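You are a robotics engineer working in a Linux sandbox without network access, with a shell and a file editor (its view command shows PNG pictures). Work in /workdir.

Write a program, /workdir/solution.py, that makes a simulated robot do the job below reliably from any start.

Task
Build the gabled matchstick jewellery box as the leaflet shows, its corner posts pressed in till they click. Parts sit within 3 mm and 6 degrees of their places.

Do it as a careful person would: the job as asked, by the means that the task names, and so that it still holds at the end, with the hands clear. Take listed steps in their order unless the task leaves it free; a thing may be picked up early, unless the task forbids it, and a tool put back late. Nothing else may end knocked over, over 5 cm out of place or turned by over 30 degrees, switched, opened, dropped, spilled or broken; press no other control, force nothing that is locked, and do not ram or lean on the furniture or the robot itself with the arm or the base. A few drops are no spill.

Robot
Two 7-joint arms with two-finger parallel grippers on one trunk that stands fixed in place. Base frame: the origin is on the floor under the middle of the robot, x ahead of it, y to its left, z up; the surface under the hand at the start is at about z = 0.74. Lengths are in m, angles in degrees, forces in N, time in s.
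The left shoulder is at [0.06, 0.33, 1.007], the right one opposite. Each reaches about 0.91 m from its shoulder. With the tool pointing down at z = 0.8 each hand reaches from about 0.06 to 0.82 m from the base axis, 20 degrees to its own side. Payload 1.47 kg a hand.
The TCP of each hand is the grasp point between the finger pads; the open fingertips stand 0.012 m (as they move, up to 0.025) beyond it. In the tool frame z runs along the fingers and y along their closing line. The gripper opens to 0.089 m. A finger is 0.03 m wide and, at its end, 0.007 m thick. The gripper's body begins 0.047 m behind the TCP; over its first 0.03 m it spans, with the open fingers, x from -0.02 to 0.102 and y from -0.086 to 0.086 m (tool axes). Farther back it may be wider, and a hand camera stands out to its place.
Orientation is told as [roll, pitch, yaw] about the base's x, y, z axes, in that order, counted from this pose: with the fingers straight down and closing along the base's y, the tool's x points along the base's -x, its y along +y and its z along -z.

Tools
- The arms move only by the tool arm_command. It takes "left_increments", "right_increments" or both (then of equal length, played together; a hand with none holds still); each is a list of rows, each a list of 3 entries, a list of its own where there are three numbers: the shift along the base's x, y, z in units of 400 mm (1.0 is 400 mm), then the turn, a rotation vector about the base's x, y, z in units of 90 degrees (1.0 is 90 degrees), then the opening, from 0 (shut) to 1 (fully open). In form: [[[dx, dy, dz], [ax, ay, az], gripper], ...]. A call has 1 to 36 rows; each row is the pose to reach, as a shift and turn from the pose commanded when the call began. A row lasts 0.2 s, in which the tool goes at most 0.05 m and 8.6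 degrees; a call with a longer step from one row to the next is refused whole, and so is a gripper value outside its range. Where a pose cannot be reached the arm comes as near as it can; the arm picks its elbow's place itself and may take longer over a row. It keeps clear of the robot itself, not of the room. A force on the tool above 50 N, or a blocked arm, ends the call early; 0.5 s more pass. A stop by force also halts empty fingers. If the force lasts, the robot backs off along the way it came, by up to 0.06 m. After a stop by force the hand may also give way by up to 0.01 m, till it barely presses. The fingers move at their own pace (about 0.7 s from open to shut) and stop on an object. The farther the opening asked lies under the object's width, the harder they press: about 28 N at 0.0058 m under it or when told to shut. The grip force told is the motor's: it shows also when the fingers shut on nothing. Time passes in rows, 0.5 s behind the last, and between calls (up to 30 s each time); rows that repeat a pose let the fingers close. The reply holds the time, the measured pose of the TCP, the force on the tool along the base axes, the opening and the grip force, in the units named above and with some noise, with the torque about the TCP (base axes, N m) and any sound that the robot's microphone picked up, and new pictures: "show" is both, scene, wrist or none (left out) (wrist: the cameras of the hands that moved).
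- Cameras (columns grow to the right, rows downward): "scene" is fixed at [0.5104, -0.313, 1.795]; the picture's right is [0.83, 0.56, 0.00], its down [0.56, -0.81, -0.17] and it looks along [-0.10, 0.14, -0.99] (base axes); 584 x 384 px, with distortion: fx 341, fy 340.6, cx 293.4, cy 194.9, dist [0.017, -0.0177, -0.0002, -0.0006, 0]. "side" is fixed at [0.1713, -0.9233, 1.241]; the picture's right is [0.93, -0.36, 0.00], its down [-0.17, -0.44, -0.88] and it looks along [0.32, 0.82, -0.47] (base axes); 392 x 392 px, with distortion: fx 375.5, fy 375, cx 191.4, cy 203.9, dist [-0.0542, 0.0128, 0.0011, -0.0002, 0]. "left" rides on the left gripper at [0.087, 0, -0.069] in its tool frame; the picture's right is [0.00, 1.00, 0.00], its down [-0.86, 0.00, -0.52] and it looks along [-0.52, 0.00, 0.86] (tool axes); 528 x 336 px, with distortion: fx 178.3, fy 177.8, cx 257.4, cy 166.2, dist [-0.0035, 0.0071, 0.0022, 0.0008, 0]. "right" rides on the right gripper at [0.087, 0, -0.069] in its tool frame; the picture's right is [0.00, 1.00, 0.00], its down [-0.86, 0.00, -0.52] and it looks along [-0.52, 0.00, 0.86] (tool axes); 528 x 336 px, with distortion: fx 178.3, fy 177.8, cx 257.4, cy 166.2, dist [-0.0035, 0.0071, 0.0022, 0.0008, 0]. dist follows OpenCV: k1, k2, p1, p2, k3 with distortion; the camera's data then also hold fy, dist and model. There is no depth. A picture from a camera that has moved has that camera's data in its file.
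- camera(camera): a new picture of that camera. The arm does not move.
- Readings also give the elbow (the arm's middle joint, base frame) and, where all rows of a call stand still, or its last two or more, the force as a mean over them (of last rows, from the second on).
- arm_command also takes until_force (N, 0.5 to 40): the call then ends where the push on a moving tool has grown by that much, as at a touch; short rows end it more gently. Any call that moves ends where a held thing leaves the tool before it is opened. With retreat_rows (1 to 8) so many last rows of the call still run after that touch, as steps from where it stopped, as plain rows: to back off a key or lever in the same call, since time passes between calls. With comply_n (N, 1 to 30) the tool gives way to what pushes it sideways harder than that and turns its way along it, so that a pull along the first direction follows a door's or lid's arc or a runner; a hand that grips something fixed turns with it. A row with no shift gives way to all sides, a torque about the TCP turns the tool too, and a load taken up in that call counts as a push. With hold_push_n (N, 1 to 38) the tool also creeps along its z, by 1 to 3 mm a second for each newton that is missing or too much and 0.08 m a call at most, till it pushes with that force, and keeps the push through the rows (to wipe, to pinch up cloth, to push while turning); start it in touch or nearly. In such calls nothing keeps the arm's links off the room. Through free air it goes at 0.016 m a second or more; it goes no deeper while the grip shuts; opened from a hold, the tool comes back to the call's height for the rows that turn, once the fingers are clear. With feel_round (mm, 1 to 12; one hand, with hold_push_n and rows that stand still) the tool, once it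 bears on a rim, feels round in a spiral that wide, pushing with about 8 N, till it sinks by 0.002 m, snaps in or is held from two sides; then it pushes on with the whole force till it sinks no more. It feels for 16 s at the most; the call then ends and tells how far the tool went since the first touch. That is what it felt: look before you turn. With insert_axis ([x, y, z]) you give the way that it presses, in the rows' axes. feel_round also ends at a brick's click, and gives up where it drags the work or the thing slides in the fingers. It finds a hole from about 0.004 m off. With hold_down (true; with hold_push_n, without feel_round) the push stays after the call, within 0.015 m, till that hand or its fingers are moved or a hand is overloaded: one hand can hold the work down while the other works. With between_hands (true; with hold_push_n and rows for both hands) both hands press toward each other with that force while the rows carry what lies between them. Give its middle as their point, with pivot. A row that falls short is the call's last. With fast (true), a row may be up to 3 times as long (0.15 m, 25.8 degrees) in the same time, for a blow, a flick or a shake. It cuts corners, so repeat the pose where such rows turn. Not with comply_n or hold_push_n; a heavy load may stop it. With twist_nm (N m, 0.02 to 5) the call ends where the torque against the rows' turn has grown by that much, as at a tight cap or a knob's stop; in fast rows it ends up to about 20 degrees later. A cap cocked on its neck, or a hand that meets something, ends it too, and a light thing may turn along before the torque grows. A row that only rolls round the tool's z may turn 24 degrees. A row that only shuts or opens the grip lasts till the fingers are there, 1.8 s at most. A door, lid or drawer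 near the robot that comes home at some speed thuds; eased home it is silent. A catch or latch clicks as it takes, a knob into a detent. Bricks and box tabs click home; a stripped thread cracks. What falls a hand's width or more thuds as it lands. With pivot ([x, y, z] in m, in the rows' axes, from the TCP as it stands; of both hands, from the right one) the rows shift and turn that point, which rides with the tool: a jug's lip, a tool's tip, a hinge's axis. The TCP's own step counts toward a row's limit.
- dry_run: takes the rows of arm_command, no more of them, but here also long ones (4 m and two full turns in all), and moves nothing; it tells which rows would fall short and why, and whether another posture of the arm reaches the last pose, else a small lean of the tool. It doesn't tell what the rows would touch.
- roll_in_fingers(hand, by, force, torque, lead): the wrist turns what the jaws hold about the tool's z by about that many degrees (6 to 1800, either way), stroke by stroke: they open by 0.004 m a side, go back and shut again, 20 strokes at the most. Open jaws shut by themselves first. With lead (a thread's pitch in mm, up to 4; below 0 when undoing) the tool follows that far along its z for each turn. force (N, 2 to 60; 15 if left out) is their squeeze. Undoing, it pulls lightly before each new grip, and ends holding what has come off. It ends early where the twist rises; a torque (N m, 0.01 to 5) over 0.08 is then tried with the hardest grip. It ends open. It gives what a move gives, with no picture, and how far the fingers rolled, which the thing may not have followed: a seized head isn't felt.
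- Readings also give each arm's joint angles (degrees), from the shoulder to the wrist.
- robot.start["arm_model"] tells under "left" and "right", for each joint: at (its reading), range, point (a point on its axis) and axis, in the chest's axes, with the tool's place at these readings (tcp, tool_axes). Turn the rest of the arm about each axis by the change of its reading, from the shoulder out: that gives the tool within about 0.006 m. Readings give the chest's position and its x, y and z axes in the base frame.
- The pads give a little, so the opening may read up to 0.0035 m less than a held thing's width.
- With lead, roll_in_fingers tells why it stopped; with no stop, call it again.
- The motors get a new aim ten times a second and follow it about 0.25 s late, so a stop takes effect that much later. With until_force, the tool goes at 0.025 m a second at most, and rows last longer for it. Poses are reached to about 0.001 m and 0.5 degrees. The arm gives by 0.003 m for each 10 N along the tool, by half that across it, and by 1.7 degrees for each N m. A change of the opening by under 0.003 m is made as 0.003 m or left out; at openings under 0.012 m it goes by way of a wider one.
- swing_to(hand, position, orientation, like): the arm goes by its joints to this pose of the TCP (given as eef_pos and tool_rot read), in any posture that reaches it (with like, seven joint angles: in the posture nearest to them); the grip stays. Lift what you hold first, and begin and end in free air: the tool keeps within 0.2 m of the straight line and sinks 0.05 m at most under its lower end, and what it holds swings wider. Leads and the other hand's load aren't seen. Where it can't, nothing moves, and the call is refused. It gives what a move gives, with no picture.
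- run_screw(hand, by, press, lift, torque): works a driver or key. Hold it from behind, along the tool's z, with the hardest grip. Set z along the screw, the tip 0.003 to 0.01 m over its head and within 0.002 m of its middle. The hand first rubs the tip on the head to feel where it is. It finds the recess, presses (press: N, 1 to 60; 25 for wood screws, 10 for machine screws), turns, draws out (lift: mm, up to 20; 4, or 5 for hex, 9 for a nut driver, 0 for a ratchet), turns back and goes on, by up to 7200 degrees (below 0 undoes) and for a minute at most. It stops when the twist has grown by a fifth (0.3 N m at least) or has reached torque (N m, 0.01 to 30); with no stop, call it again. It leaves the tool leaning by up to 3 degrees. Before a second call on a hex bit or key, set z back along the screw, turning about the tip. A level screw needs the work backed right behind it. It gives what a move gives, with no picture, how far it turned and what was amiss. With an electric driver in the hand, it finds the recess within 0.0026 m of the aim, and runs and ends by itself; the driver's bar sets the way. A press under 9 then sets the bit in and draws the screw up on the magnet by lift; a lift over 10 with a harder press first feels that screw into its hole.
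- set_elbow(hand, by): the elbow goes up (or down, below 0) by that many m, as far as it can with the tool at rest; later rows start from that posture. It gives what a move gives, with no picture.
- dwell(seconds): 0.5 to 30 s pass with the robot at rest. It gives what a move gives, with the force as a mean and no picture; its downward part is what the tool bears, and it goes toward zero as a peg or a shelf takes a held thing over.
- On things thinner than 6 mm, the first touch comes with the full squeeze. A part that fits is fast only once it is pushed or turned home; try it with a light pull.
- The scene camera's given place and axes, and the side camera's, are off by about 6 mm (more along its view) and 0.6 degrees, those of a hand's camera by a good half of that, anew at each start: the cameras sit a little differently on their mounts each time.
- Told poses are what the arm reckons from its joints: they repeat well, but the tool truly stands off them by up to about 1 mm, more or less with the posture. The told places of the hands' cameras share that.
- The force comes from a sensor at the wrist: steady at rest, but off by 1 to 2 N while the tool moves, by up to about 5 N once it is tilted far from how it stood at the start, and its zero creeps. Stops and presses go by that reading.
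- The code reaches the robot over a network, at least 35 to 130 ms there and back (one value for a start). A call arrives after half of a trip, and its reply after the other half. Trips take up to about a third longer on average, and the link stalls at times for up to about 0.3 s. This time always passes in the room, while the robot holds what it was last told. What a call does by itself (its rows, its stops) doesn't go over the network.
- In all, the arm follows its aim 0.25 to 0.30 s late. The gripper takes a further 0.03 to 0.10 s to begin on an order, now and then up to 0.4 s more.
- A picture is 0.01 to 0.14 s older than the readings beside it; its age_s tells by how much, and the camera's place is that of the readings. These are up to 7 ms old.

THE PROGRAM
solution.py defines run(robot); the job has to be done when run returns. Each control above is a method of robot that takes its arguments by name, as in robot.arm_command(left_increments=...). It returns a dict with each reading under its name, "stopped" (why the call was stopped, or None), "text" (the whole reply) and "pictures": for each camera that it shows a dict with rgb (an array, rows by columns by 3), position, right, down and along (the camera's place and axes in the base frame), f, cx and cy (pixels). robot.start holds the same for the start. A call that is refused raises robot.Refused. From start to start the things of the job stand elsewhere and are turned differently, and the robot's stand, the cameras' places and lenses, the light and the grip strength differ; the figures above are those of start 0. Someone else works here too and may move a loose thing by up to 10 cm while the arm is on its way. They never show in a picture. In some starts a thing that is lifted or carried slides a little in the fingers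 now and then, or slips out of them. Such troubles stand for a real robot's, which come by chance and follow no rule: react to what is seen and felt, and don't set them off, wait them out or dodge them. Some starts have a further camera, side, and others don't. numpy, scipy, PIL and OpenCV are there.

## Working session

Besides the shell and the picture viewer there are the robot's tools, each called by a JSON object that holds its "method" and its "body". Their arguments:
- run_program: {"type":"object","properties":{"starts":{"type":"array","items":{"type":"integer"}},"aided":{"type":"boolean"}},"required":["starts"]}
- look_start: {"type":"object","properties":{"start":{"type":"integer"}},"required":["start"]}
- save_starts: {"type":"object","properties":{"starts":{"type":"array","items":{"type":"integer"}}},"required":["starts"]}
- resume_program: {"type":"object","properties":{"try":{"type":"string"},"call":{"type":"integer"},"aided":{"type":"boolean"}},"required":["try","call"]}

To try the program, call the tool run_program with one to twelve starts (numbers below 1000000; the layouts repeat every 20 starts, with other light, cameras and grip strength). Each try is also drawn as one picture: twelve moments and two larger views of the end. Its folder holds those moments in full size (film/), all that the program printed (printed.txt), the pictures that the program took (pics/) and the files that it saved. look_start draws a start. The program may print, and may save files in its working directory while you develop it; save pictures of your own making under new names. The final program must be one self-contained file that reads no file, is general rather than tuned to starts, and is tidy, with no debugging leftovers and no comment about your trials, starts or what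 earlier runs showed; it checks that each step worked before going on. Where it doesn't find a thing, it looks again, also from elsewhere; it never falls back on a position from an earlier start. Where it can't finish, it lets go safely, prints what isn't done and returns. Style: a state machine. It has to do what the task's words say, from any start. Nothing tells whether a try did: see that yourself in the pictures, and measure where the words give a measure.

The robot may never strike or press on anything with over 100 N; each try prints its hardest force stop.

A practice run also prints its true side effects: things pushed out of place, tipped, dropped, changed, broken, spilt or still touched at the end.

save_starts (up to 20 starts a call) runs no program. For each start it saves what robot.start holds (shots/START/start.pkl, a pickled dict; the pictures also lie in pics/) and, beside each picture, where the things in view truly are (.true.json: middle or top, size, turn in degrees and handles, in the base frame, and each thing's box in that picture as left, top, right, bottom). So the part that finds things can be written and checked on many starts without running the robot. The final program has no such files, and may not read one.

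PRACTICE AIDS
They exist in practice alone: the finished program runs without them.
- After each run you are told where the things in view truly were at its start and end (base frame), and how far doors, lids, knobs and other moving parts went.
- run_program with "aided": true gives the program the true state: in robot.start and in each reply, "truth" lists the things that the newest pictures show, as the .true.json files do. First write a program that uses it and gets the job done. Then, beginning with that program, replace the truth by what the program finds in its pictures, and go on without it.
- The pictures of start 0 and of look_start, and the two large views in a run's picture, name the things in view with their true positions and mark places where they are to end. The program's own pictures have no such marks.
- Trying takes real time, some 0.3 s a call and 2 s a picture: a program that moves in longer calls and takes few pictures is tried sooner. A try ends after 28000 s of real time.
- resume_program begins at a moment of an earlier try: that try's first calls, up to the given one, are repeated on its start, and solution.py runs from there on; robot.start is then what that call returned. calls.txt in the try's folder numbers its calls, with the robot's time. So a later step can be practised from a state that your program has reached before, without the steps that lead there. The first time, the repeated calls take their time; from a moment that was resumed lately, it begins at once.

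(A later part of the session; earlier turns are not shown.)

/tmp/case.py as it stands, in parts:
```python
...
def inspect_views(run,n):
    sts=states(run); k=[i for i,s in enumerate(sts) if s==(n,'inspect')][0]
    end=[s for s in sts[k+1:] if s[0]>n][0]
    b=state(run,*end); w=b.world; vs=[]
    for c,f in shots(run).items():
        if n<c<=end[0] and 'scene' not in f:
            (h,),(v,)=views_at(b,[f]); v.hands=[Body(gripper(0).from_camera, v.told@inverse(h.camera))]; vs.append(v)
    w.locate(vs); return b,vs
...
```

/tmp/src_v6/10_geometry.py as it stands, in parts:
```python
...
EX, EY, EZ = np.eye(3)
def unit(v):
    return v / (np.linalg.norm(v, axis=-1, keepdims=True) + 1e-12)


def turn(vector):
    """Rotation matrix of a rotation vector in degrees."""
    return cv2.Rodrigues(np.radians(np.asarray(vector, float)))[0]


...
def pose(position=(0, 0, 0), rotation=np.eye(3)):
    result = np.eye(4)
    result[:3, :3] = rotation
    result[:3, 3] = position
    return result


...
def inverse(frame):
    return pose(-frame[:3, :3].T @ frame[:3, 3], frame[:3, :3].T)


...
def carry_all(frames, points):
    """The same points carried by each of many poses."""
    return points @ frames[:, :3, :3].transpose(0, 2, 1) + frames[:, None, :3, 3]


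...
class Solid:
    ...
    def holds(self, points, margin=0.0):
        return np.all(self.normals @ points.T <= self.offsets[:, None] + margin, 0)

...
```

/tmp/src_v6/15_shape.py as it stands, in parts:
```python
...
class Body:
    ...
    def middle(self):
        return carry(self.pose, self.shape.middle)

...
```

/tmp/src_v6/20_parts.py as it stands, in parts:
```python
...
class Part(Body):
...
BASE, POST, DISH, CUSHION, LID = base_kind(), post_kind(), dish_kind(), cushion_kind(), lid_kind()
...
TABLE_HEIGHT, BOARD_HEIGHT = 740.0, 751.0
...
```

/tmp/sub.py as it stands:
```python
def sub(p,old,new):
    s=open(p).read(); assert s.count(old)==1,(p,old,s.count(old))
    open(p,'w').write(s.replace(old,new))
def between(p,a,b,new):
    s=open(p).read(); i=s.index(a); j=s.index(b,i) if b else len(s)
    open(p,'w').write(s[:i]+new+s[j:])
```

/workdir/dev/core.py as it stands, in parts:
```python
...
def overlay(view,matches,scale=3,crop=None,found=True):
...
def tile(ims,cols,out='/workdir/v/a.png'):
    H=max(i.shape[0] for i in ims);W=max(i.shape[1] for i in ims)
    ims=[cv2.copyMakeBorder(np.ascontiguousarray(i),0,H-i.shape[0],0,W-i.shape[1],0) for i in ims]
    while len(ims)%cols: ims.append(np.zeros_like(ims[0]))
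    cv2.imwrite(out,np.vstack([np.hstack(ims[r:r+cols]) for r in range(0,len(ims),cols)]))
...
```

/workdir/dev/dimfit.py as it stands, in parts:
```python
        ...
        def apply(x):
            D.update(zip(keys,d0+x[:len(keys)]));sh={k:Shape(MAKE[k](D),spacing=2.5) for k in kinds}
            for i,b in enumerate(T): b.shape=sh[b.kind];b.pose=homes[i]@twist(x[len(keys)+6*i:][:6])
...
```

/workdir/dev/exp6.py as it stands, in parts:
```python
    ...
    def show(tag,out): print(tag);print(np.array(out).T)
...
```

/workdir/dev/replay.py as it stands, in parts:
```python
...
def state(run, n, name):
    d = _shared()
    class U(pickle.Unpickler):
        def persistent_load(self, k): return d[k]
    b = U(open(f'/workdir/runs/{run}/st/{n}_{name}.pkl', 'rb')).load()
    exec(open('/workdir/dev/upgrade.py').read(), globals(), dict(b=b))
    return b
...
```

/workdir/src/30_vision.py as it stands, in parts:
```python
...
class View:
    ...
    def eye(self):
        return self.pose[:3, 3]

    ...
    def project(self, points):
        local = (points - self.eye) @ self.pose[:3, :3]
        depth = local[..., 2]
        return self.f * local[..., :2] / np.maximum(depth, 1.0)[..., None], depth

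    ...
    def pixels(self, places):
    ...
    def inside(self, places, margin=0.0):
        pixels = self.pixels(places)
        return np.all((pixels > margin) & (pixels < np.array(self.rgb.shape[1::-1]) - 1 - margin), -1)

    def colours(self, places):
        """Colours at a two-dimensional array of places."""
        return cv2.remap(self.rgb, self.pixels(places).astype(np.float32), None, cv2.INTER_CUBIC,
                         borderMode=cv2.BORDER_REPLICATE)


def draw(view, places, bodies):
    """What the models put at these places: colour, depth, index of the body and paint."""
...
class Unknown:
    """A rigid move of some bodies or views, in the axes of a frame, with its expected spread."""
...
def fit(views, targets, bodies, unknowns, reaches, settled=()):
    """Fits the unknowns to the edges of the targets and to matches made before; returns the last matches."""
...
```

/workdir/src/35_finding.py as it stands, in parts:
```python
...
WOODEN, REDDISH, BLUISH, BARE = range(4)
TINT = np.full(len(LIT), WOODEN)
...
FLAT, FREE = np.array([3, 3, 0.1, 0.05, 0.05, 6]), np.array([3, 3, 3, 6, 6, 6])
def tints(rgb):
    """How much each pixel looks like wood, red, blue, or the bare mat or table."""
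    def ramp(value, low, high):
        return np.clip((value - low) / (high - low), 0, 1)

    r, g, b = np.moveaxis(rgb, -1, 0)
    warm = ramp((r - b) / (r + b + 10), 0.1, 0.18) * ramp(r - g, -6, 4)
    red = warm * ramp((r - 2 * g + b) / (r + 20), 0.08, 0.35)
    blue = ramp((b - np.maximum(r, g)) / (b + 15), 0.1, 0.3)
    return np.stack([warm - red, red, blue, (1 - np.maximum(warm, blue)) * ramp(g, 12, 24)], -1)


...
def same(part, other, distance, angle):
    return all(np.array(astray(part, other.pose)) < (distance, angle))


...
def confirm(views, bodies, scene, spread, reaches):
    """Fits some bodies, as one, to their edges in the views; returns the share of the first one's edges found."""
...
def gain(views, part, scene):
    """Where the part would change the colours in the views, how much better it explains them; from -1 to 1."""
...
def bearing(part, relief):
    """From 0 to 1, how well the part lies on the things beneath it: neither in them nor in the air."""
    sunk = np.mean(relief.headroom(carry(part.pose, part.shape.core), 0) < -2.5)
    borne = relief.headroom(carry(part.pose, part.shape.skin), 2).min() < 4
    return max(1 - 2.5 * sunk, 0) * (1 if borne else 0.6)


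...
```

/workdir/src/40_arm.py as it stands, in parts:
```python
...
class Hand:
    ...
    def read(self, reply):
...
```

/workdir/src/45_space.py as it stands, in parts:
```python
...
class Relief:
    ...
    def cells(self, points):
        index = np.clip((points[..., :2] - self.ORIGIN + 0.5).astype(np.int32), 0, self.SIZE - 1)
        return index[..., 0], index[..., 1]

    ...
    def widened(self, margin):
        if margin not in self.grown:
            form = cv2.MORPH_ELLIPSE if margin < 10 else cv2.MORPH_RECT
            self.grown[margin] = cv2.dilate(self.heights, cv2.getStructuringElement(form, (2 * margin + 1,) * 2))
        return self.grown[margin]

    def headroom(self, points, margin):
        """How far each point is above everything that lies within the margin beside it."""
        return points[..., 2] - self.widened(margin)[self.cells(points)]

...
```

View /workdir/v/a.png

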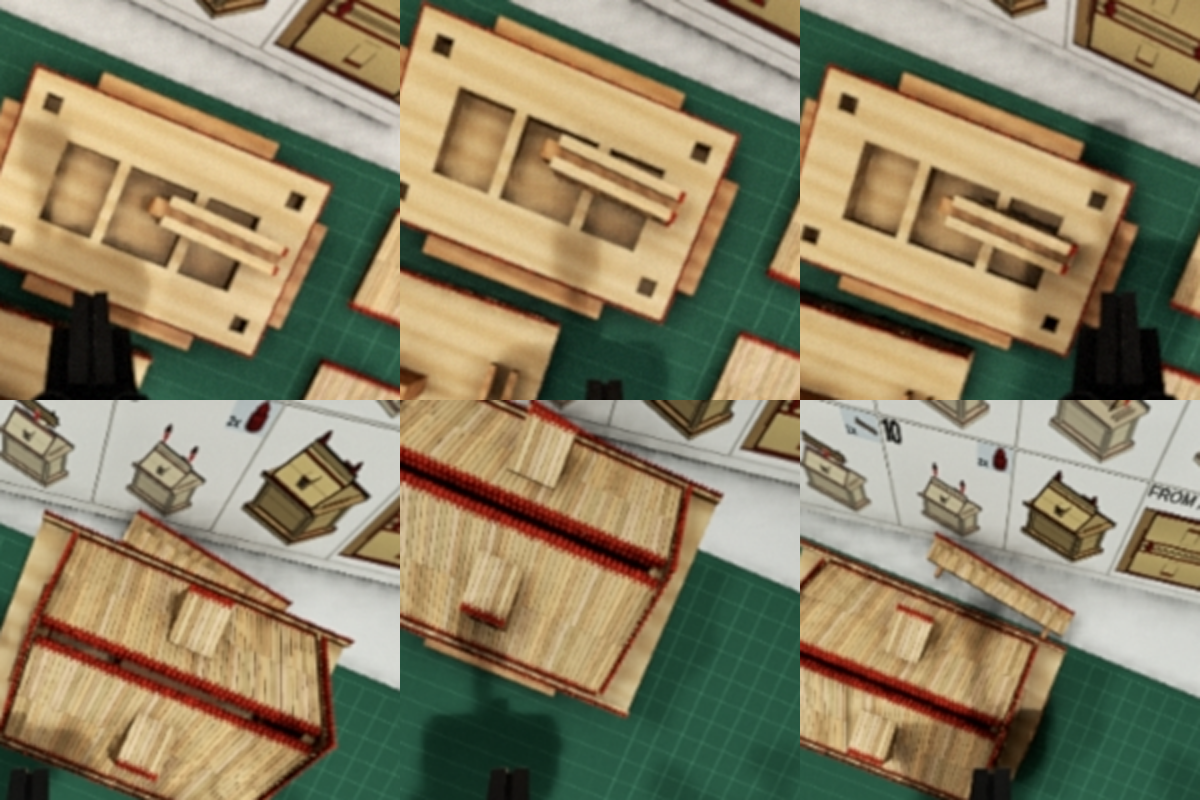

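```bash
cd /workdir && cp -r src /tmp/src_v7 && sed -n 1,75p src/10_geometry.py | grep -v '^$' | head -80; sed -n '/^class Unknown/,$p' src/30_vision.py; for r in 63 65 67 71 77; do ls runs/030_start$r/pics | grep true | head -2; done; grep -n "_TRUTH" dev/trace.py | head
```

```text
# --------------------------------------------------------------------------
# Poses and solids. Lengths are in mm, angles in degrees, poses are 4 x 4.
# --------------------------------------------------------------------------
EX, EY, EZ = np.eye(3)
def unit(v):
    return v / (np.linalg.norm(v, axis=-1, keepdims=True) + 1e-12)
def turn(vector):
    """Rotation matrix of a rotation vector in degrees."""
    return cv2.Rodrigues(np.radians(np.asarray(vector, float)))[0]
def turn_of(rotation):
    """Rotation vector in degrees of a rotation matrix."""
    return Rotation.from_matrix(rotation).as_rotvec(degrees=True)
def pose(position=(0, 0, 0), rotation=np.eye(3)):
    result = np.eye(4)
    result[:3, :3] = rotation
    result[:3, 3] = position
    return result
def placed(x=0.0, y=0.0, z=0.0, yaw=0.0):
    return pose((x, y, z), turn(EZ * yaw))
def inverse(frame):
    return pose(-frame[:3, :3].T @ frame[:3, 3], frame[:3, :3].T)
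def trued(frame):
    """The pose without the rounding errors that long chains of products leave in its axes."""
    axes = frame[:3, :3]
    return pose(frame[:3, 3], axes @ (1.5 * np.eye(3) - 0.5 * axes.T @ axes))
def carry(frame, points):
    return np.asarray(points, float) @ frame[:3, :3].T + frame[:3, 3]
def carry_all(frames, points):
    """The same points carried by each of many poses."""
    return points @ frames[:, :3, :3].transpose(0, 2, 1) + frames[:, None, :3, 3]
def raised(frame, height):
    return placed(z=height) @ frame
def twist(step):
    """Pose of a small step: three shifts and a rotation vector."""
    return pose(step[:3], turn(step[3:]))
def step_of(frame):
    return np.r_[frame[:3, 3], turn_of(frame[:3, :3])]
def gap(one, other):
    """Distance and angle between two poses."""
    step = step_of(inverse(one) @ other)
    return np.linalg.norm(step[:3]), np.linalg.norm(step[3:])
class Solid:
    """Convex solid between two polygons with the same number of corners."""
    def __init__(self, first, second, paint):
        first, second = np.array(first, float), np.array(second, float)
class Unknown:
    """A rigid move of some bodies or views, in the axes of a frame, with its expected spread."""

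    def __init__(self, movers, spread, frame=None):
        self.movers = movers
        self.frames = [m.pose.copy() if frame is None else frame.copy() for m in movers]
        self.spread = np.array(spread, float)
        self.step = np.zeros(6)
        self.error = self.spread.copy()

    def slopes(self, match, slope, points):
        result = np.zeros((len(points), 6))
        for mover, frame in zip(self.movers, self.frames):
            if mover is match["body"] or mover is match["view"]:
                moment = np.cross(points - carry(frame, self.step[:3]), slope) * np.pi / 180
                result += np.c_[slope @ frame[:3, :3], moment @ frame[:3, :3]] * (1 if mover is match["body"] else -1)
        return result

    def advance(self, change):
        before = twist(self.step)
        self.step = np.r_[self.step[:3] + change[:3], turn_of(turn(change[3:]) @ before[:3, :3])]
        for mover, frame in zip(self.movers, self.frames):
            mover.pose = trued(frame @ twist(self.step) @ inverse(before) @ inverse(frame) @ mover.pose)


def adjust(matches, unknowns, scale):
    """Moves the unknowns till the matched edges fit; `scale` is the misfit in pixels that counts as stray."""
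    for tolerance in scale * np.array([2.0, 1.4, 1.0, 1.0]):
        spread = np.concatenate([u.spread for u in unknowns])
        normal = np.diag(spread ** -2.0)
        pull = np.concatenate([u.step for u in unknowns]) / spread ** 2
        for match in matches:
            residual, slope, points = misfit(match)
            jacobian = np.hstack([u.slopes(match, slope, points) for u in unknowns])
            crowd = np.bincount(match["edge"])[match["edge"]]
            weight = match["weight"] / (1 + (residual / tolerance) ** 2) ** 2 / (0.4 ** 2 + crowd * 0.12 ** 2)
            normal += jacobian.T @ (jacobian * weight[:, None])
            pull += jacobian.T @ (residual * weight)
        covariance = np.linalg.inv(normal)
        for unknown, change, error in zip(unknowns, np.split(-covariance @ pull, len(unknowns)),
                                          np.split(np.sqrt(np.diag(covariance)), len(unknowns))):
            unknown.advance(change)
            unknown.error = error


def fit(views, targets, bodies, unknowns, reaches, settled=()):
    """Fits the unknowns to the edges of the targets and to matches made before; returns the last matches."""
    matches = []
    for reach in reaches:
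        matches = [match_edges(view, body, bodies + view.hands, reach, body.shape.spacing)
                   for view in views for body in targets]
        matches = [m for m in matches if m is not None]
        adjust(matches + list(settled), unknowns, 0.3 * reach)
    return matches


def support(matches, body):
    """The share and the number of the body's edge samples that lie on edges in the pictures."""
    good = [(m["weight"] > 0.3) & (np.abs(misfit(m)[0]) < 0.9) for m in matches if m["body"] is body]
    good = np.concatenate(good) if good else np.zeros(0, bool)
    return good.sum() / max(len(good), 1), int(good.sum())




def evidence(matches, body):
    """The number of the body's edge samples that were found, less a part of those that were not."""
    share, count = support(matches, body)
    return count - 0.45 * count * (1 / share - 1) if count else -np.inf
25:_TRUTH = {}
28:    ts = [t for t in _TRUTH.get('last', []) if t['name'] == _NAMES.get(part.kind.name, part.kind.name)]
34:    B = _TRUTH['builder']
61:            if r.get('truth'): _TRUTH['last'] = r['truth']
71:    d['robot'] = _TRUTH['robot']
108:    _TRUTH['robot'] = _Spy(robot)
117:        b = Builder(_TRUTH['robot'])
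118:    _TRUTH['builder'] = b
```

```bash
cd /workdir && cat > src/37_outlines.py <<'E'


# --------------------------------------------------------------------------
# Finding a part that lies on wood of its own colour, by its edges alone.
# --------------------------------------------------------------------------

SLANTS = 8
SIGHTS = Rotation.random(150, random_state=0).apply(EZ)


def edge_strengths(rgb):
    """For each slant, from 0 to 1, how clear an edge runs through each pixel at that slant."""
    down, right = np.gradient(cv2.GaussianBlur(np.log(rgb.clip(0) + 25), (0, 0), 0.6), axis=(0, 1))
    spots = np.moveaxis(np.mgrid[-4:5, -4:5][::-1], 0, -1)
    strengths = []
    for slant in range(SLANTS):
        axes = turn(EZ * 180 * slant / SLANTS)[:2, :2].astype(np.float32)
        stroke = np.exp(-np.sum((spots @ axes / (3.5, 0.7)) ** 2, -1))
        along, across = [np.sum(cv2.filter2D(x * right + y * down, -1, stroke / stroke.sum()) ** 2, -1) for x, y in axes.T]
        strengths.append(across / (across + 5 * along + 0.05 ** 2))
    return np.dstack(strengths)


@functools.cache
def edge_probes(kind):
    """Points on the edges of a part, the directions of these, and from which of the sights each can be seen."""
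    random = np.random.default_rng(0)
    starts, spans = kind.edge_ends[:, 0], np.diff(kind.edge_ends, axis=1)[:, 0]
    odds = np.linalg.norm(spans, axis=1) ** 0.8
    edges = random.choice(len(odds), 400, p=odds / odds.sum())
    points, normals = starts[edges] + spans[edges] * random.uniform(0.1, 0.9, (400, 1)), kind.edge_normals[edges]
    paints = np.repeat([s.paint for s in kind.solids], [len(s.edges) for s in kind.solids])[edges]
    beside = points[:, None] + 0.6 * normals - 0.4 * normals[:, ::-1]
    seam = np.any([s.holds(beside).any(1) & (paints == s.paint) for s in kind.solids], 0)
    hidden = kind.holds(points[:, None] + SIGHTS[:, None, None] * np.geomspace(1, 60, 20)[:, None], -0.1).any(-1)
    chosen = np.flatnonzero(~seam & ~hidden.all(0))[:90]
    return points[chosen], unit(spans[edges[chosen]]), ~hidden[:, chosen]


class Outlines:
    """The edges in some views that no known thing accounts for."""

    def __init__(self, views, scene):
        self.views, self.depths, self.maps = views, [], {7: [], 3: []}
        for view in views:
            colour, depth = draw(view, view.grid, scene + view.hands)[:2]
            known = cv2.dilate(edge_strengths(colour), np.ones((3, 3)))
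            stray = edge_strengths(view.colours(view.grid)) * (1 - 0.7 * known) * view.inside(view.grid, 3)[..., None]
            self.depths.append(cv2.dilate(depth, np.ones((3, 3))))
            for width, maps in self.maps.items():
                spread = cv2.GaussianBlur(cv2.dilate(stray, np.ones((width - 2,) * 2)), (0, 0), width / 4)
                maps.append(spread - cv2.GaussianBlur(spread, (0, 0), 9))

    def scores(self, kind, frames, width, count):
        """How well a part's edges meet these at each pose, by so many of its probes and within so many pixels."""
        points, ways, visible = [np.float32(probes) for probes in edge_probes(kind)]
        total, weight = 0, 1
        for view, depths, strengths in zip(self.views, self.depths, self.maps[width]):
            local = np.float32(inverse(view.pose) @ frames)
            x, y, z = np.moveaxis(local[:, :3, :3] @ points[:count].T + local[:, :3, 3:], 1, 0)
            dx, dy, dz = np.moveaxis(local[:, :3, :3] @ ways[:count].T, 1, 0)
            dx, dy = dx - dz * x / z, dy - dz * y / z
            rows, columns = [np.clip(view.f * side / z + np.float32(centre + 0.5), 0, size - 1).astype(int)
                             for side, centre, size in zip((y, x), view.centre[::-1], depths.shape)]
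            sights = np.einsum("nab,na->nb", frames[:, :3, :3], view.eye - frames[:, :3, 3]) - kind.middle
            seen = visible[(sights @ SIGHTS.T).argmax(1), :count] * np.hypot(dx, dy) * (z < depths[rows, columns] + 2)
            total += np.sum(seen * strengths[rows, columns, np.rint(np.arctan2(dy, dx) * (SLANTS / np.pi)).astype(int) % SLANTS], 1)
            weight += seen.sum(1)
        return total / np.sqrt(weight * count * len(self.views))

    def search(self, kind, relief, low, high):
        """The best poses of a part on the things in a block of space: tries many at random, then breeds the best."""
        def clearance(frames):
            return relief.headroom(carry_all(frames, edge_probes(kind)[0][:40]), 0).min(1)

        def spun(rotations, vectors, middles):
            frames = np.tile(np.eye(4), (len(middles), 1, 1))
            frames[:, :3, :3] = Rotation.from_rotvec(vectors, degrees=True).as_matrix() @ rotations
            frames[:, :3, 3] = middles - frames[:, :3, :3] @ kind.middle
            return frames

        def best(frames, width, probes, count, niche):
            scores = self.scores(kind, frames, width, probes) - 0.01 * np.maximum(np.abs(clearance(frames)) - 4, 0)
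            frames = frames[np.argsort(-scores)[:8 * count]]
            marks = np.c_[carry_all(frames, kind.middle[None])[:, 0] / 2, 10 * np.abs(frames[:, :3, 2]), 10 * np.abs(frames[:, :3, 0])]
            return frames[np.sort(np.unique(marks // niche, axis=0, return_index=True)[1])[:count]]

        random, size = np.random.default_rng(len(self.views)), 15000
        places = random.uniform(low, high, (size, 3))
        places = places[relief.widened(12)[relief.cells(places)] > BOARD_HEIGHT + 2]
        pool = []
        for _ in range(int(40 * len(places) / size) + (len(places) > 0)):
            tilts = random.normal(size=(size, 3)) * random.choice([0, 10, 30], (size, 1)) * (1, 1, 0)
            frames = spun(random.choice(kind.rests, size), tilts, random.choice(places, size))
            frames = spun(frames[:, :3, :3], EZ * random.uniform(0, 360, (size, 1)), random.choice(places, size))
            frames[:, 2, 3] -= clearance(frames)
            pool.append(best(frames, 7, 36, 100, 2))
        if not pool:
            return []
        frames = np.vstack(pool)
        for width, step, count, niche in STAGES:
            frames = np.repeat(frames, size // len(frames), 0)
            steps = random.normal(size=(len(frames), 6)) * step * random.integers(0, 2, (len(frames), 6))
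            frames = spun(frames[:, :3, :3], steps[:, 3:] * 110 / np.linalg.norm(kind.high - kind.low), carry_all(frames, kind.middle[None])[:, 0] + steps[:, :3])
            frames = best(frames, width, 90, count, niche)
        return frames


STAGES = ((7, 3, 1000, 3), (7, 3, 500, 4), (7, 2.5, 300, 5), (7, 2, 200, 5), (3, 1.5, 120, 6), (3, 1.2, 80, 6), (3, 0.8, 40, 6))
E
cat dev/core.py | head -12; cat > /tmp/b.py <<'E'
exec(open('/tmp/case.py').read())
import time
CASES=[('030_start77',370,DISH,(571,77,780)),('030_start63',442,DISH,(561,95,779)),('030_start65',469,CUSHION,None),('030_start67',468,CUSHION,(396,-78,777)),('030_start67',385,DISH,(579,-24,780)),('030_start71',71,POST,None)]
ims=[]
for run,n,kind,p in CASES:
    b,vs=inspect_views(run,n); w=b.world
    w.loose=[q for q in w.loose if q.flat or q.kind is not kind]
    spot=state(run,n,'inspect').spot
    t=time.time(); o=Outlines(vs,w.scene); t1=time.time()
    relief=w.relief(spaces=())
    fs=o.search(kind,relief,spot-135,spot+135); t2=time.time()
    print(run,kind.name,p,'t %.1f %.1f'%(t1-t,t2-t1),len(fs))
    chosen=[]
    for f,s in zip(fs,o.scores(kind,fs,3,90)):
        q=Part(kind,f)
        if len(chosen)<6 and not any(same(q,r,6,15) for r in chosen):
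            chosen.append(Part(kind,f.copy())); m0=q.middle
            sh=confirm(vs,[q],w.scene,FREE,(4,3,2,1.5)); g=gain(vs,q,w.scene)
            print('   %.3f'%s,np.round(m0),np.round(q.middle),np.round(q.pose[:3,2],2),'share %.2f gain %.2f bear %.2f'%(sh,g,bearing(q,relief)))
E
python3 /tmp/b.py
```

```text
import glob,json,sys,pickle,time
def TRACE(*a): pass
for _f in sorted(glob.glob('/workdir/src/*.py')):
    exec(compile(open(_f).read(),_f,'exec'))
np.set_printoptions(precision=2,suppress=True,linewidth=170)
def loadpic(path):
    c=json.load(open(path.replace('.png','.json')))
    c['rgb']=cv2.imread(path)[:,:,::-1].copy()
    return c
def overlay(view,matches,scale=3,crop=None,found=True):
    im=cv2.resize(view.rgb.astype(np.uint8)[:,:,::-1],None,fx=scale,fy=scale,interpolation=cv2.INTER_CUBIC)
    for m in matches:Traceback (most recent call last):
  File "/tmp/b.py", line 11, in <module>
    fs=o.search(kind,relief,spot-135,spot+135); t2=time.time()
  File "/workdir/src/37_outlines.py", line 96, in search
    frames[:, 2, 3] -= clearance(frames)
                       ~~~~~~~~~^^^^^^^^
  File "/workdir/src/37_outlines.py", line 74, in clearance
    return relief.headroom(carry_all(frames, edge_probes(kind)[0][:40]), 0).min(1)
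                                             ~~~~~~~~~~~^^^^^^
  File "/workdir/src/37_outlines.py", line 34, in edge_probes
    seam = np.any([s.holds(beside).any(1) & (paints == s.paint) for s in kind.solids], 0)
                   ~~~~~~~^^^^^^^^
  File "/workdir/src/10_geometry.py", line 100, in holds
    return np.all(self.normals @ points.T <= self.offsets[:, None] + margin, 0)
                  ~~~~~~~~~~~~~^~~~~~~~~~
ValueError: matmul: Input operand 1 has a mismatch in its core dimension 0, with gufunc signature (n?,k),(k,m?)->(n?,m?) (size 2 is different from 3)
```

```bash
cd /workdir && python3 - <<'E'
exec(open('/tmp/sub.py').read())
sub('src/37_outlines.py','''    beside = points[:, None] + 0.6 * normals - 0.4 * normals[:, ::-1]
    seam = np.any([s.holds(beside).any(1) & (paints == s.paint) for s in kind.solids], 0)''','''    seam = np.any([s.holds(points + 0.6 * normals[:, k] - 0.4 * normals[:, 1 - k]) & (paints == s.paint)
                   for s in kind.solids for k in (0, 1)], 0)''')
E
python3 /tmp/b.py
```

```text
030_start77 dish (571, 77, 780) t 1.5 7.7 2
   0.254 [573.  75. 779.] [572.  75. 780.] [-0.04 -0.99  0.11] share 0.89 gain 0.77 bear 1.00
030_start63 dish (561, 95, 779) t 1.5 6.5 2
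   0.249 [561.  93. 781.] [560.  95. 783.] [-0.03  0.05  1.  ] share 0.07 gain -0.91 bear 1.00
030_start65 cushion None t 1.3 7.4 1
   0.208 [343. -16. 786.] [342. -16. 783.] [-0.37 -0.93 -0.01] share 0.38 gain -0.87 bear 1.00
030_start67 cushion (396, -78, 777) t 1.2 6.4 2
   0.173 [577. -22. 781.] [577. -22. 777.] [-0.05  1.    0.05] share 0.11 gain -0.05 bear 0.93
030_start67 dish (579, -24, 780) t 1.3 6.3 1
   0.228 [567. -20. 777.] [567. -19. 780.] [ 0.18 -0.98 -0.1 ] share 0.24 gain -0.67 bear 1.00
030_start71 post None t 1.3 6.1 2
   0.181 [ 625. -113.  778.] [ 625. -112.  777.] [-0.04 -1.   -0.02] share 0.58 gain 0.08 bear 1.00
```

```bash
cd /workdir && python3 - <<'E'
s=open('src/37_outlines.py').read()
i=s.index('    def search(')
s=s[:i]+'''    def search(self, kind, relief, low, high):
        """The likeliest poses of a part on the things in a block of space: tries many at random and breeds the best."""
        def posed(rotations, middles):
            frames = np.tile(np.eye(4), (len(middles), 1, 1))
            frames[:, :3, :3], frames[:, :3, 3] = rotations, middles - rotations @ kind.middle
            return frames

        def spins(vectors):
            return Rotation.from_rotvec(vectors, degrees=True).as_matrix()

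        def clearance(frames):
            return relief.headroom(carry_all(frames, edge_probes(kind)[0][:40]), 0).min(1)

        def best(frames, width, probes, count, niche):
            scores = self.scores(kind, frames, width, probes) - 0.01 * np.maximum(np.abs(clearance(frames)) - 4, 0)
            frames = frames[np.argsort(-scores)]
            marks = np.c_[carry_all(frames, kind.middle[None])[:, 0, :2], 25 * frames[:, :3, 2]]
            return frames[np.sort(np.unique(np.rint(marks / niche) @ 97.0 ** np.arange(5), return_index=True)[1])[:count]]

        random, size, pool = np.random.default_rng(len(self.views)), 15000, []
        places = random.uniform(low, high, (size, 3))
        places = places[relief.widened(12)[relief.cells(places)] > BOARD_HEIGHT + 2]
        for _ in range(0, len(places), 400):
            tilts = random.normal(size=(size, 3)) * random.choice([0, 10, 30], (size, 1)) * (1, 1, 0)
            frames = posed(spins(EZ * random.uniform(0, 360, (size, 1))) @ spins(tilts) @ random.choice(kind.rests, size),
                           random.choice(places, size))
            frames[:, 2, 3] -= clearance(frames)
            pool += list(best(frames, 7, 36, 100, 5))
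        for width, stride, count, niche in BREEDING if pool else ():
            frames = np.repeat(pool, size // len(pool), 0)
            steps = random.normal(size=(len(frames), 6)) * stride * random.integers(0, 2, (len(frames), 6))
            flips = spins(random.choice(np.vstack([180 * np.eye(3), np.zeros((20, 3))]), len(frames)))
            rotations = spins(steps[:, 3:] * 110 / np.linalg.norm(kind.high - kind.low)) @ frames[:, :3, :3] @ flips
            pool = best(posed(rotations, carry_all(frames, kind.middle[None])[:, 0] + steps[:, :3]), width, 90, count, niche)
        chosen = []
        for part in [Part(kind, frame) for frame in pool]:
            if len(chosen) < 10 and not any(same(part, other, 7, 20) for other in chosen):
                chosen.append(part)
        return chosen
'''
s=s.replace('''SIGHTS = ''','''BREEDING = ((7, 3, 1000, 6), (7, 3, 500, 10), (7, 2.5, 300, 14), (7, 2, 200, 18), (3, 1.5, 120, 22), (3, 1.2, 80, 25),
            (3, 0.8, 60, 25))
SIGHTS = ''')
open('src/37_outlines.py','w').write(s)
s=open('/tmp/b.py').read()
s=s.replace("fs=o.search(kind,relief,spot-135,spot+135);","fs=np.array([q.pose for q in o.search(kind,relief,spot-135,spot+135)]);").replace("len(chosen)<6 and not any(same(q,r,6,15) for r in chosen)","1")
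open('/tmp/b.py','w').write(s)
E
python3 /tmp/b.py
```

```text
030_start77 dish (571, 77, 780) t 1.4 6.9 10
   0.249 [573.  75. 778.] [572.  75. 780.] [-0.04 -0.99  0.11] share 0.89 gain 0.77 bear 1.00
   0.170 [576.  75. 781.] [573.  75. 779.] [0.14 0.44 0.89] share 0.18 gain -0.36 bear 1.00
   0.168 [571.  55. 782.] [572.  54. 782.] [ 0.04  0.99 -0.14] share 0.64 gain 0.62 bear 0.98
   0.150 [577.  81. 775.] [575.  82. 780.] [ 0.1  -0.53  0.85] share 0.21 gain -0.59 bear 0.99
   0.148 [575.  83. 786.] [575.  82. 787.] [ 0.49 -0.26 -0.83] share 0.20 gain -0.02 bear 0.99
   0.146 [575.  80. 780.] [575.  80. 781.] [0.05 1.   0.07] share 0.24 gain -0.66 bear 1.00
   0.144 [576.  72. 786.] [577.  72. 789.] [-0.23  0.06 -0.97] share 0.39 gain 0.03 bear 1.00
   0.140 [566. 144. 768.] [569. 147. 766.] [-0.06  0.95  0.29] share 0.06 gain -0.92 bear 0.90
   0.134 [559.  40. 778.] [560.  39. 777.] [ 0.16 -0.22 -0.96] share 0.24 gain -0.06 bear 0.97
   0.133 [550.  75. 783.] [552.  76. 784.] [-0.05 -0.99  0.11] share 0.34 gain 0.15 bear 1.00
030_start63 dish (561, 95, 779) t 1.4 5.4 10
   0.233 [560.  92. 780.] [562.  94. 778.] [ 0.02  0.02 -1.  ] share 0.70 gain 0.15 bear 1.00
   0.223 [562.  92. 782.] [559.  96. 783.] [-0.07  0.05  1.  ] share 0.05 gain -0.91 bear 1.00
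   0.206 [561.  93. 786.] [560.  92. 788.] [ 0.04 -0.45  0.89] share 0.04 gain -0.90 bear 1.00
   0.176 [561.  96. 788.] [563.  98. 782.] [-0.11 -0.5  -0.86] share 0.22 gain -0.02 bear 0.80
   0.171 [561.  92. 787.] [561.  95. 787.] [ 0.    0.54 -0.84] share 0.30 gain -0.13 bear 1.00
   0.167 [563.  96. 783.] [563.  97. 783.] [-0.42 -0.5   0.75] share 0.07 gain -0.92 bear 0.97
   0.160 [560.  93. 784.] [561.  95. 782.] [ 0.76 -0.19 -0.62] share 0.13 gain -0.25 bear 0.84
   0.157 [555.  75. 789.] [553.  73. 792.] [0.18 0.37 0.91] share 0.05 gain -0.92 bear 1.00
   0.151 [562.  96. 788.] [560.  96. 793.] [0.15 0.48 0.86] share 0.13 gain -0.90 bear 1.00
   0.148 [566. 113. 780.] [567. 109. 778.] [-0.25  0.04  0.97] share 0.05 gain -0.89 bear 0.96
030_start65 cushion None t 1.3 6.9 10
   0.205 [342. -15. 782.] [343. -16. 783.] [-0.34 -0.94 -0.01] share 0.41 gain -0.87 bear 1.00
   0.181 [343. -13. 782.] [343. -15. 783.] [0.36 0.93 0.  ] share 0.46 gain 0.14 bear 1.00
   0.170 [354.  -4. 777.] [351.  -3. 772.] [ 0.25 -0.14  0.96] share 0.18 gain -0.64 bear 0.68
   0.169 [387.   0. 783.] [385.   1. 784.] [-0.99  0.01  0.15] share 0.05 gain -0.75 bear 1.00
   0.168 [358.  19. 776.] [358.  20. 777.] [ 0.09 -0.03  1.  ] share 0.11 gain -0.91 bear 0.33
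   0.160 [357.  -4. 799.] [356.  -4. 802.] [0.37 0.61 0.7 ] share 0.16 gain -0.88 bear 0.97
   0.155 [ 555. -136.  770.] [ 558. -139.  771.] [-0.47  0.23  0.85] share 0.02 gain -0.95 bear 0.97
   0.144 [332. -18. 795.] [333. -19. 797.] [0.59 0.59 0.55] share 0.17 gain -0.81 bear 1.00
   0.143 [ 563. -137.  766.] [ 563. -137.  766.] [-0.34  0.16  0.93] share 0.01 gain -0.96 bear 0.91
   0.141 [ 452. -140.  764.] [ 450. -150.  753.] [0.31 0.05 0.95] share 0.30 gain -0.93 bear 0.22
030_start67 cushion (396, -78, 777) t 1.3 6.0 10
   0.169 [573. -24. 783.] [574. -23. 784.] [-0.04 -0.99 -0.13] share 0.11 gain -0.81 bear 1.00
   0.171 [574. -23. 780.] [575. -21. 778.] [-0.07  0.99  0.1 ] share 0.09 gain -0.07 bear 0.97
   0.157 [570. -22. 770.] [568. -22. 770.] [0.04 0.29 0.96] share 0.15 gain -0.83 bear 1.00
   0.144 [574. -26. 779.] [575. -28. 779.] [-0.32 -0.45  0.83] share 0.15 gain -0.92 bear 1.00
   0.140 [566. -12. 781.] [566. -12. 778.] [ 0.14 -0.02 -0.99] share 0.23 gain 0.00 bear 0.98
   0.134 [562. -25. 780.] [563. -26. 778.] [-0.05  0.68  0.73] share 0.29 gain -0.85 bear 1.00
   0.127 [ 570. -145.  779.] [ 571. -146.  779.] [ 0.1  -0.96  0.26] share 0.12 gain -0.98 bear 1.00
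   0.124 [560. -11. 787.] [562. -10. 782.] [-0.14 -0.64  0.76] share 0.13 gain -0.78 bear 1.00
   0.122 [588. -25. 785.] [589. -26. 784.] [0.09 1.   0.05] share 0.08 gain -0.10 bear 1.00
   0.121 [563. -27. 786.] [562. -28. 786.] [ 0.11 -0.5  -0.86] share 0.44 gain 0.00 bear 1.00
030_start67 dish (579, -24, 780) t 1.3 6.1 10
   0.209 [567. -20. 782.] [567. -18. 780.] [ 0.18 -0.98 -0.11] share 0.23 gain -0.67 bear 1.00
   0.188 [563. -15. 780.] [565. -16. 779.] [-0.14  0.18  0.97] share 0.14 gain -0.64 bear 0.99
   0.175 [562. -15. 782.] [566. -16. 778.] [-0.09 -0.5   0.86] share 0.26 gain -0.46 bear 1.00
   0.169 [566. -31. 783.] [566. -32. 780.] [ 0.2  -0.78 -0.59] share 0.28 gain -0.30 bear 1.00
   0.164 [569.  20. 774.] [567.  21. 777.] [-0.02  0.19 -0.98] share 0.61 gain -0.06 bear 1.00
   0.158 [566. -12. 783.] [566. -13. 778.] [-0.21  0.93  0.31] share 0.64 gain 0.17 bear 0.92
   0.153 [567. -15. 780.] [566. -16. 774.] [ 0.1   0.13 -0.99] share 0.48 gain -0.04 bear 0.93
   0.152 [570. -11. 774.] [569. -14. 775.] [-0.22 -0.55  0.8 ] share 0.20 gain -0.47 bear 0.97
   0.149 [551. -22. 781.] [551. -24. 778.] [ 0.14 -0.99  0.05] share 0.11 gain -0.73 bear 0.88
   0.148 [567. -41. 780.] [566. -40. 780.] [-0.06  1.    0.06] share 0.20 gain -0.76 bear 0.94
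030_start71 post None t 1.3 6.0 10
   0.144 [626. -95. 777.] [626. -94. 777.] [-0.05 -1.    0.01] share 0.36 gain -0.45 bear 1.00
   0.143 [ 625. -120.  785.] [ 626. -117.  774.] [0.04 0.99 0.11] share 0.56 gain -0.40 bear 0.97
   0.140 [ 626. -114.  772.] [ 626. -112.  775.] [-0.07 -0.99  0.08] share 0.26 gain -0.20 bear 0.97
   0.122 [ 622. -114.  796.] [ 620. -114.  797.] [ 0.09 -0.84 -0.54] share 0.35 gain 0.02 bear 1.00
   0.121 [626. -94. 777.] [627. -94. 775.] [0.04 1.   0.06] share 0.46 gain -0.39 bear 1.00
   0.112 [ 624. -138.  777.] [ 625. -139.  775.] [0.1  0.97 0.23] share 0.26 gain -0.48 bear 0.86
   0.108 [ 555. -219.  765.] [ 557. -219.  766.] [ 0.99 -0.03 -0.13] share 0.13 gain -0.90 bear 1.00
   0.108 [ 620. -108.  787.] [ 619. -108.  785.] [ 0.08  0.79 -0.6 ] share 0.21 gain -0.15 bear 0.95
   0.106 [ 639. -222.  764.] [ 642. -227.  760.] [ 0.95 -0.2  -0.22] share 0.21 gain -0.61 bear 0.46
   0.104 [ 542. -223.  761.] [ 543. -225.  758.] [-0.96 -0.17 -0.21] share 0.16 gain -0.70 bear 0.32
```

```bash
cd /workdir && cat > /tmp/c.py <<'E'
exec(open('/tmp/case.py').read())
CASES=[('030_start65',469,CUSHION,1),('030_start67',385,DISH,0),('030_start71',71,POST,1)]
ims=[]
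for run,n,kind,k in CASES:
    b,vs=inspect_views(run,n); w=b.world
    w.loose=[q for q in w.loose if q.flat or q.kind is not kind]
    spot=state(run,n,'inspect').spot
    o=Outlines(vs,w.scene); relief=w.relief(spaces=())
    q=o.search(kind,relief,spot-135,spot+135)[k]
    ms=fit(vs,[q],w.scene+[q],[Unknown([q],FREE,pose(q.middle))],(4,3,2,1.5))
    for v in vs:
        c=v.pixels(v.project(q.middle)[0]); x,y=np.clip(c-40,0,np.array(v.rgb.shape[1::-1])-80).astype(int)
        ims.append(overlay(v,ms,5,(x,y,x+80,y+80)))
    while len(ims)%3: ims.append(ims[-1]*0)
tile(ims,3)
E
python3 /tmp/c.py
```

```text
(no output)
```

View /workdir/v/a.png

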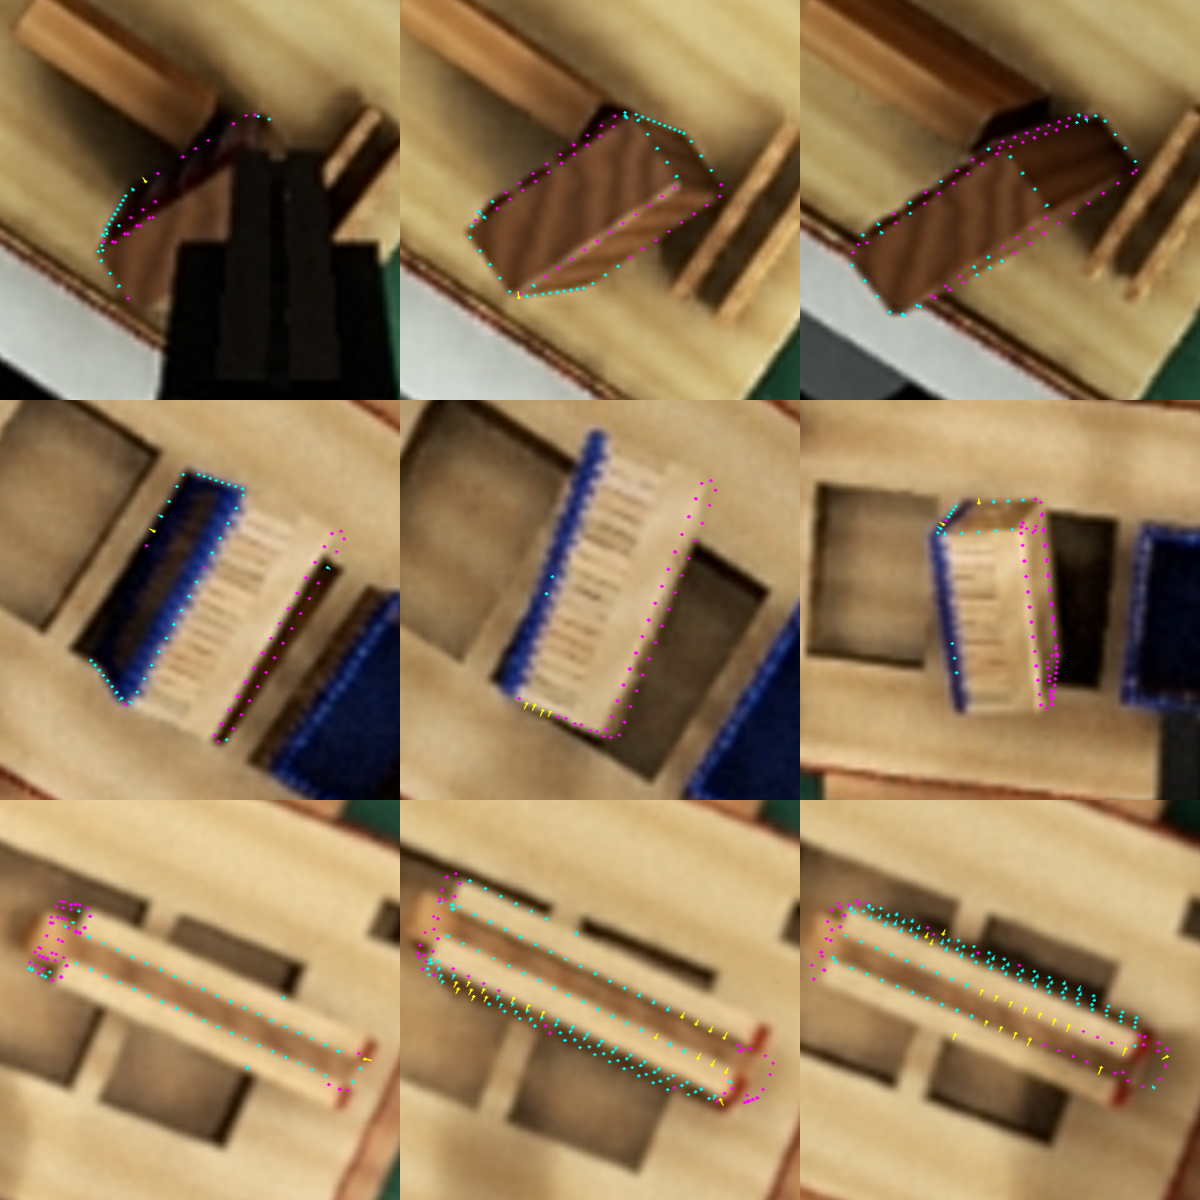

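```bash
cd /workdir && python3 - <<'E'
exec(open('/tmp/sub.py').read())
p='src/37_outlines.py'
sub(p,'''    """Points on the edges of a part, the directions of these, and from which of the sights each can be seen."""''','''    """Points on the edges of a part, with their directions, their tints and the sights from which they show."""''')
sub(p,'''    return points[chosen], unit(spans[edges[chosen]]), ~hidden[:, chosen]''','''    return np.float32(points[chosen]), np.float32(unit(spans[edges[chosen]])), TINT[paints[chosen]], ~hidden[:, chosen]''')
between(p,'class Outlines:','    def search(','''class Outlines:
    """The edges and colours in some views that no known thing accounts for, both blurred and sharp."""

    def __init__(self, views, scene):
        self.views, self.depths, self.maps = views, [], {7: [], 3: []}
        for view in views:
            colour, depth = draw(view, view.grid, scene + view.hands)[:2]
            seen, inside = view.colours(view.grid), view.inside(view.grid, 3)[..., None]
            known = cv2.dilate(np.dstack([edge_strengths(colour), tints(colour)[..., :BARE] * np.float32([0, 1, 1])]), np.ones((3, 3)))
            stray = np.dstack([edge_strengths(seen), tints(seen)[..., :BARE]]) * (1 - 0.7 * known) * inside
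            self.depths.append(cv2.dilate(depth, np.ones((3, 3))) * inside[..., 0])
            for width, maps in self.maps.items():
                edges = cv2.GaussianBlur(cv2.dilate(stray[..., :SLANTS], np.ones((width - 2,) * 2)), (0, 0), width / 4)
                colours = cv2.GaussianBlur(cv2.dilate(stray[..., SLANTS:], np.ones((width,) * 2)), (0, 0), width / 5)
                maps.append((edges - cv2.GaussianBlur(edges, (0, 0), 9), (colours - np.float32([1, 0.45, 0.45])) * 0.5))

    def scores(self, kind, frames, width=3, count=90):
        """How well a part's edges meet these at each pose, within so many pixels and by so many of its probes."""
        points, ways, tint, visible = edge_probes(kind)
        total, weight = 0, 1
        for view, depths, (edges, colours) in zip(self.views, self.depths, self.maps[width]):
            local = np.float32(inverse(view.pose) @ frames)
            x, y, z = np.moveaxis(local[:, :3, :3] @ points[:count].T + local[:, :3, 3:], 1, 0)
            dx, dy, dz = np.moveaxis(local[:, :3, :3] @ ways[:count].T, 1, 0)
            dx, dy = dx - dz * x / z, dy - dz * y / z
            rows, columns = [np.clip(view.f * side / z + np.float32(centre + 0.5), 0, size - 1).astype(int)
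                             for side, centre, size in zip((y, x), view.centre[::-1], depths.shape)]
            slants = np.rint(np.arctan2(dy, dx) * (SLANTS / np.pi)).astype(int) % SLANTS
            sights = np.einsum("nab,na->nb", frames[:, :3, :3], view.eye - frames[:, :3, 3]) - kind.middle
            seen = visible[(sights @ SIGHTS.T).argmax(1), :count] * np.hypot(dx, dy) * (z < depths[rows, columns] + 2)
            total += np.sum(seen * (edges[rows, columns, slants] + colours[rows, columns, tint[:count]]), 1)
            weight += seen.sum(1)
        return total / np.sqrt(weight * count * len(self.views))

''')
sub('src/35_finding.py','r, g, b = np.moveaxis(rgb, -1, 0)','r, g, b = np.moveaxis(rgb.clip(0), -1, 0)')
s=open('/tmp/b.py').read()
s=s.replace("print('   %.3f'%s,","len(chosen)<6 and print('   %.3f %.3f'%(s,o.scores(kind,q.pose[None])[0]),")
open('/tmp/b.py','w').write(s)
E
grep -n "def between" -A6 /tmp/sub.py; python3 /tmp/b.py
```

```text
4:def between(p,a,b,new):
5-    s=open(p).read(); i=s.index(a); j=s.index(b,i) if b else len(s)
6-    open(p,'w').write(s[:i]+new+s[j:])
030_start77 dish (571, 77, 780) t 1.5 8.1 10
   0.311 0.271 [571.  75. 779.] [572.  75. 780.] [-0.04 -0.99  0.11] share 0.89 gain 0.77 bear 1.00
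   0.190 0.178 [571.  54. 784.] [572.  54. 782.] [ 0.04  0.99 -0.14] share 0.64 gain 0.62 bear 0.98
   0.151 0.100 [549.  76. 783.] [552.  76. 784.] [-0.05 -0.99  0.11] share 0.34 gain 0.15 bear 1.00
   0.127 0.090 [579.  84. 786.] [573.  85. 790.] [-0.14 -0.79 -0.59] share 0.53 gain 0.29 bear 1.00
   0.117 0.011 [562.  78. 776.] [563.  80. 777.] [-0.12  0.01 -0.99] share 0.28 gain 0.05 bear 1.00
030_start63 dish (561, 95, 779) t 1.6 6.3 10
   0.170 0.067 [560.  93. 779.] [562.  94. 778.] [-0.    0.03 -1.  ] share 0.65 gain 0.16 bear 1.00
   0.134 0.089 [563.  95. 786.] [561.  93. 787.] [-0.19 -0.38 -0.9 ] share 0.16 gain -0.06 bear 1.00
   0.120 0.058 [561.  92. 786.] [562.  95. 778.] [ 0.23  0.64 -0.73] share 0.56 gain 0.13 bear 0.83
   0.118 0.012 [561.  93. 781.] [560.  95. 784.] [-0.03  0.11  0.99] share 0.07 gain -0.92 bear 1.00
   0.090 0.027 [563.  90. 782.] [563.  91. 785.] [-0.31  0.56 -0.77] share 0.18 gain -0.06 bear 1.00
030_start65 cushion None t 1.4 7.8 10
   0.184 0.182 [343. -14. 780.] [343. -15. 783.] [0.35 0.94 0.  ] share 0.46 gain 0.14 bear 1.00
   0.134 0.082 [352.   5. 784.] [352.   6. 785.] [-0.41 -0.91 -0.12] share 0.14 gain -0.42 bear 0.82
   0.133 0.099 [342. -14. 781.] [343. -15. 783.] [-0.28 -0.96 -0.03] share 0.39 gain -0.85 bear 1.00
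   0.130 0.109 [337.  -9. 784.] [336.  -9. 783.] [0.33 0.94 0.11] share 0.18 gain -0.07 bear 1.00
   0.122 0.027 [351.  -7. 798.] [348.  -5. 794.] [-0.11 -0.25 -0.96] share 0.31 gain 0.03 bear 0.92
030_start67 cushion (396, -78, 777) t 1.3 6.7 10
   0.138 0.114 [566. -11. 780.] [567. -12. 776.] [ 0.15  0.   -0.99] share 0.22 gain 0.00 bear 0.98
   0.125 0.105 [567. -23. 775.] [567. -23. 770.] [ 0.08  0.66 -0.74] share 0.48 gain 0.00 bear 0.88
   0.107 0.078 [567.  22. 778.] [568.  23. 769.] [ 0.07 -0.03 -1.  ] share 0.23 gain 0.00 bear 0.95
   0.090 0.061 [425. -92. 790.] [425. -92. 790.] [ 1.    0.06 -0.03] share 0.07 gain -0.45 bear 1.00
   0.085 0.063 [578. -22. 782.] [580. -23. 782.] [0.06 1.   0.  ] share 0.10 gain 0.00 bear 1.00
030_start67 dish (579, -24, 780) t 1.4 6.9 10
   0.160 0.147 [564. -26. 782.] [567. -18. 779.] [-0.16  0.99  0.  ] share 0.73 gain 0.53 bear 1.00
   0.143 0.088 [567.   6. 786.] [567.   5. 782.] [ 0.18 -0.97 -0.15] share 0.60 gain 0.22 bear 0.95
   0.117 0.039 [552.   3. 788.] [555.   6. 781.] [ 0.21 -0.93 -0.3 ] share 0.46 gain 0.31 bear 0.74
   0.111 0.056 [563. -16. 782.] [567. -16. 778.] [-0.1  -0.49  0.86] share 0.27 gain -0.46 bear 1.00
   0.108 0.079 [567.  18. 777.] [566.  16. 776.] [ 0.16 -0.67 -0.73] share 0.49 gain 0.17 bear 1.00
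030_start71 post None t 1.3 5.8 10
   0.158 0.187 [ 624. -113.  777.] [ 624. -112.  777.] [-0.04 -1.   -0.01] share 0.60 gain 0.04 bear 1.00
   0.152 0.121 [ 625. -112.  773.] [ 625. -113.  772.] [-0.07 -0.98  0.18] share 0.23 gain -0.23 bear 0.96
   0.137 0.098 [ 623. -113.  777.] [ 623. -117.  776.] [0.07 0.99 0.08] share 0.35 gain -0.44 bear 1.00
   0.095 0.089 [ 620. -108.  785.] [ 619. -108.  785.] [ 0.12  0.79 -0.6 ] share 0.12 gain -0.12 bear 0.98
   0.087 0.028 [638. -93. 786.] [636. -92. 783.] [-0.01 -0.98 -0.2 ] share 0.39 gain -0.35 bear 1.00/workdir/src/37_outlines.py:52: RuntimeWarning: invalid value encountered in multiply
  self.depths.append(cv2.dilate(depth, np.ones((3, 3))) * inside[..., 0])
```

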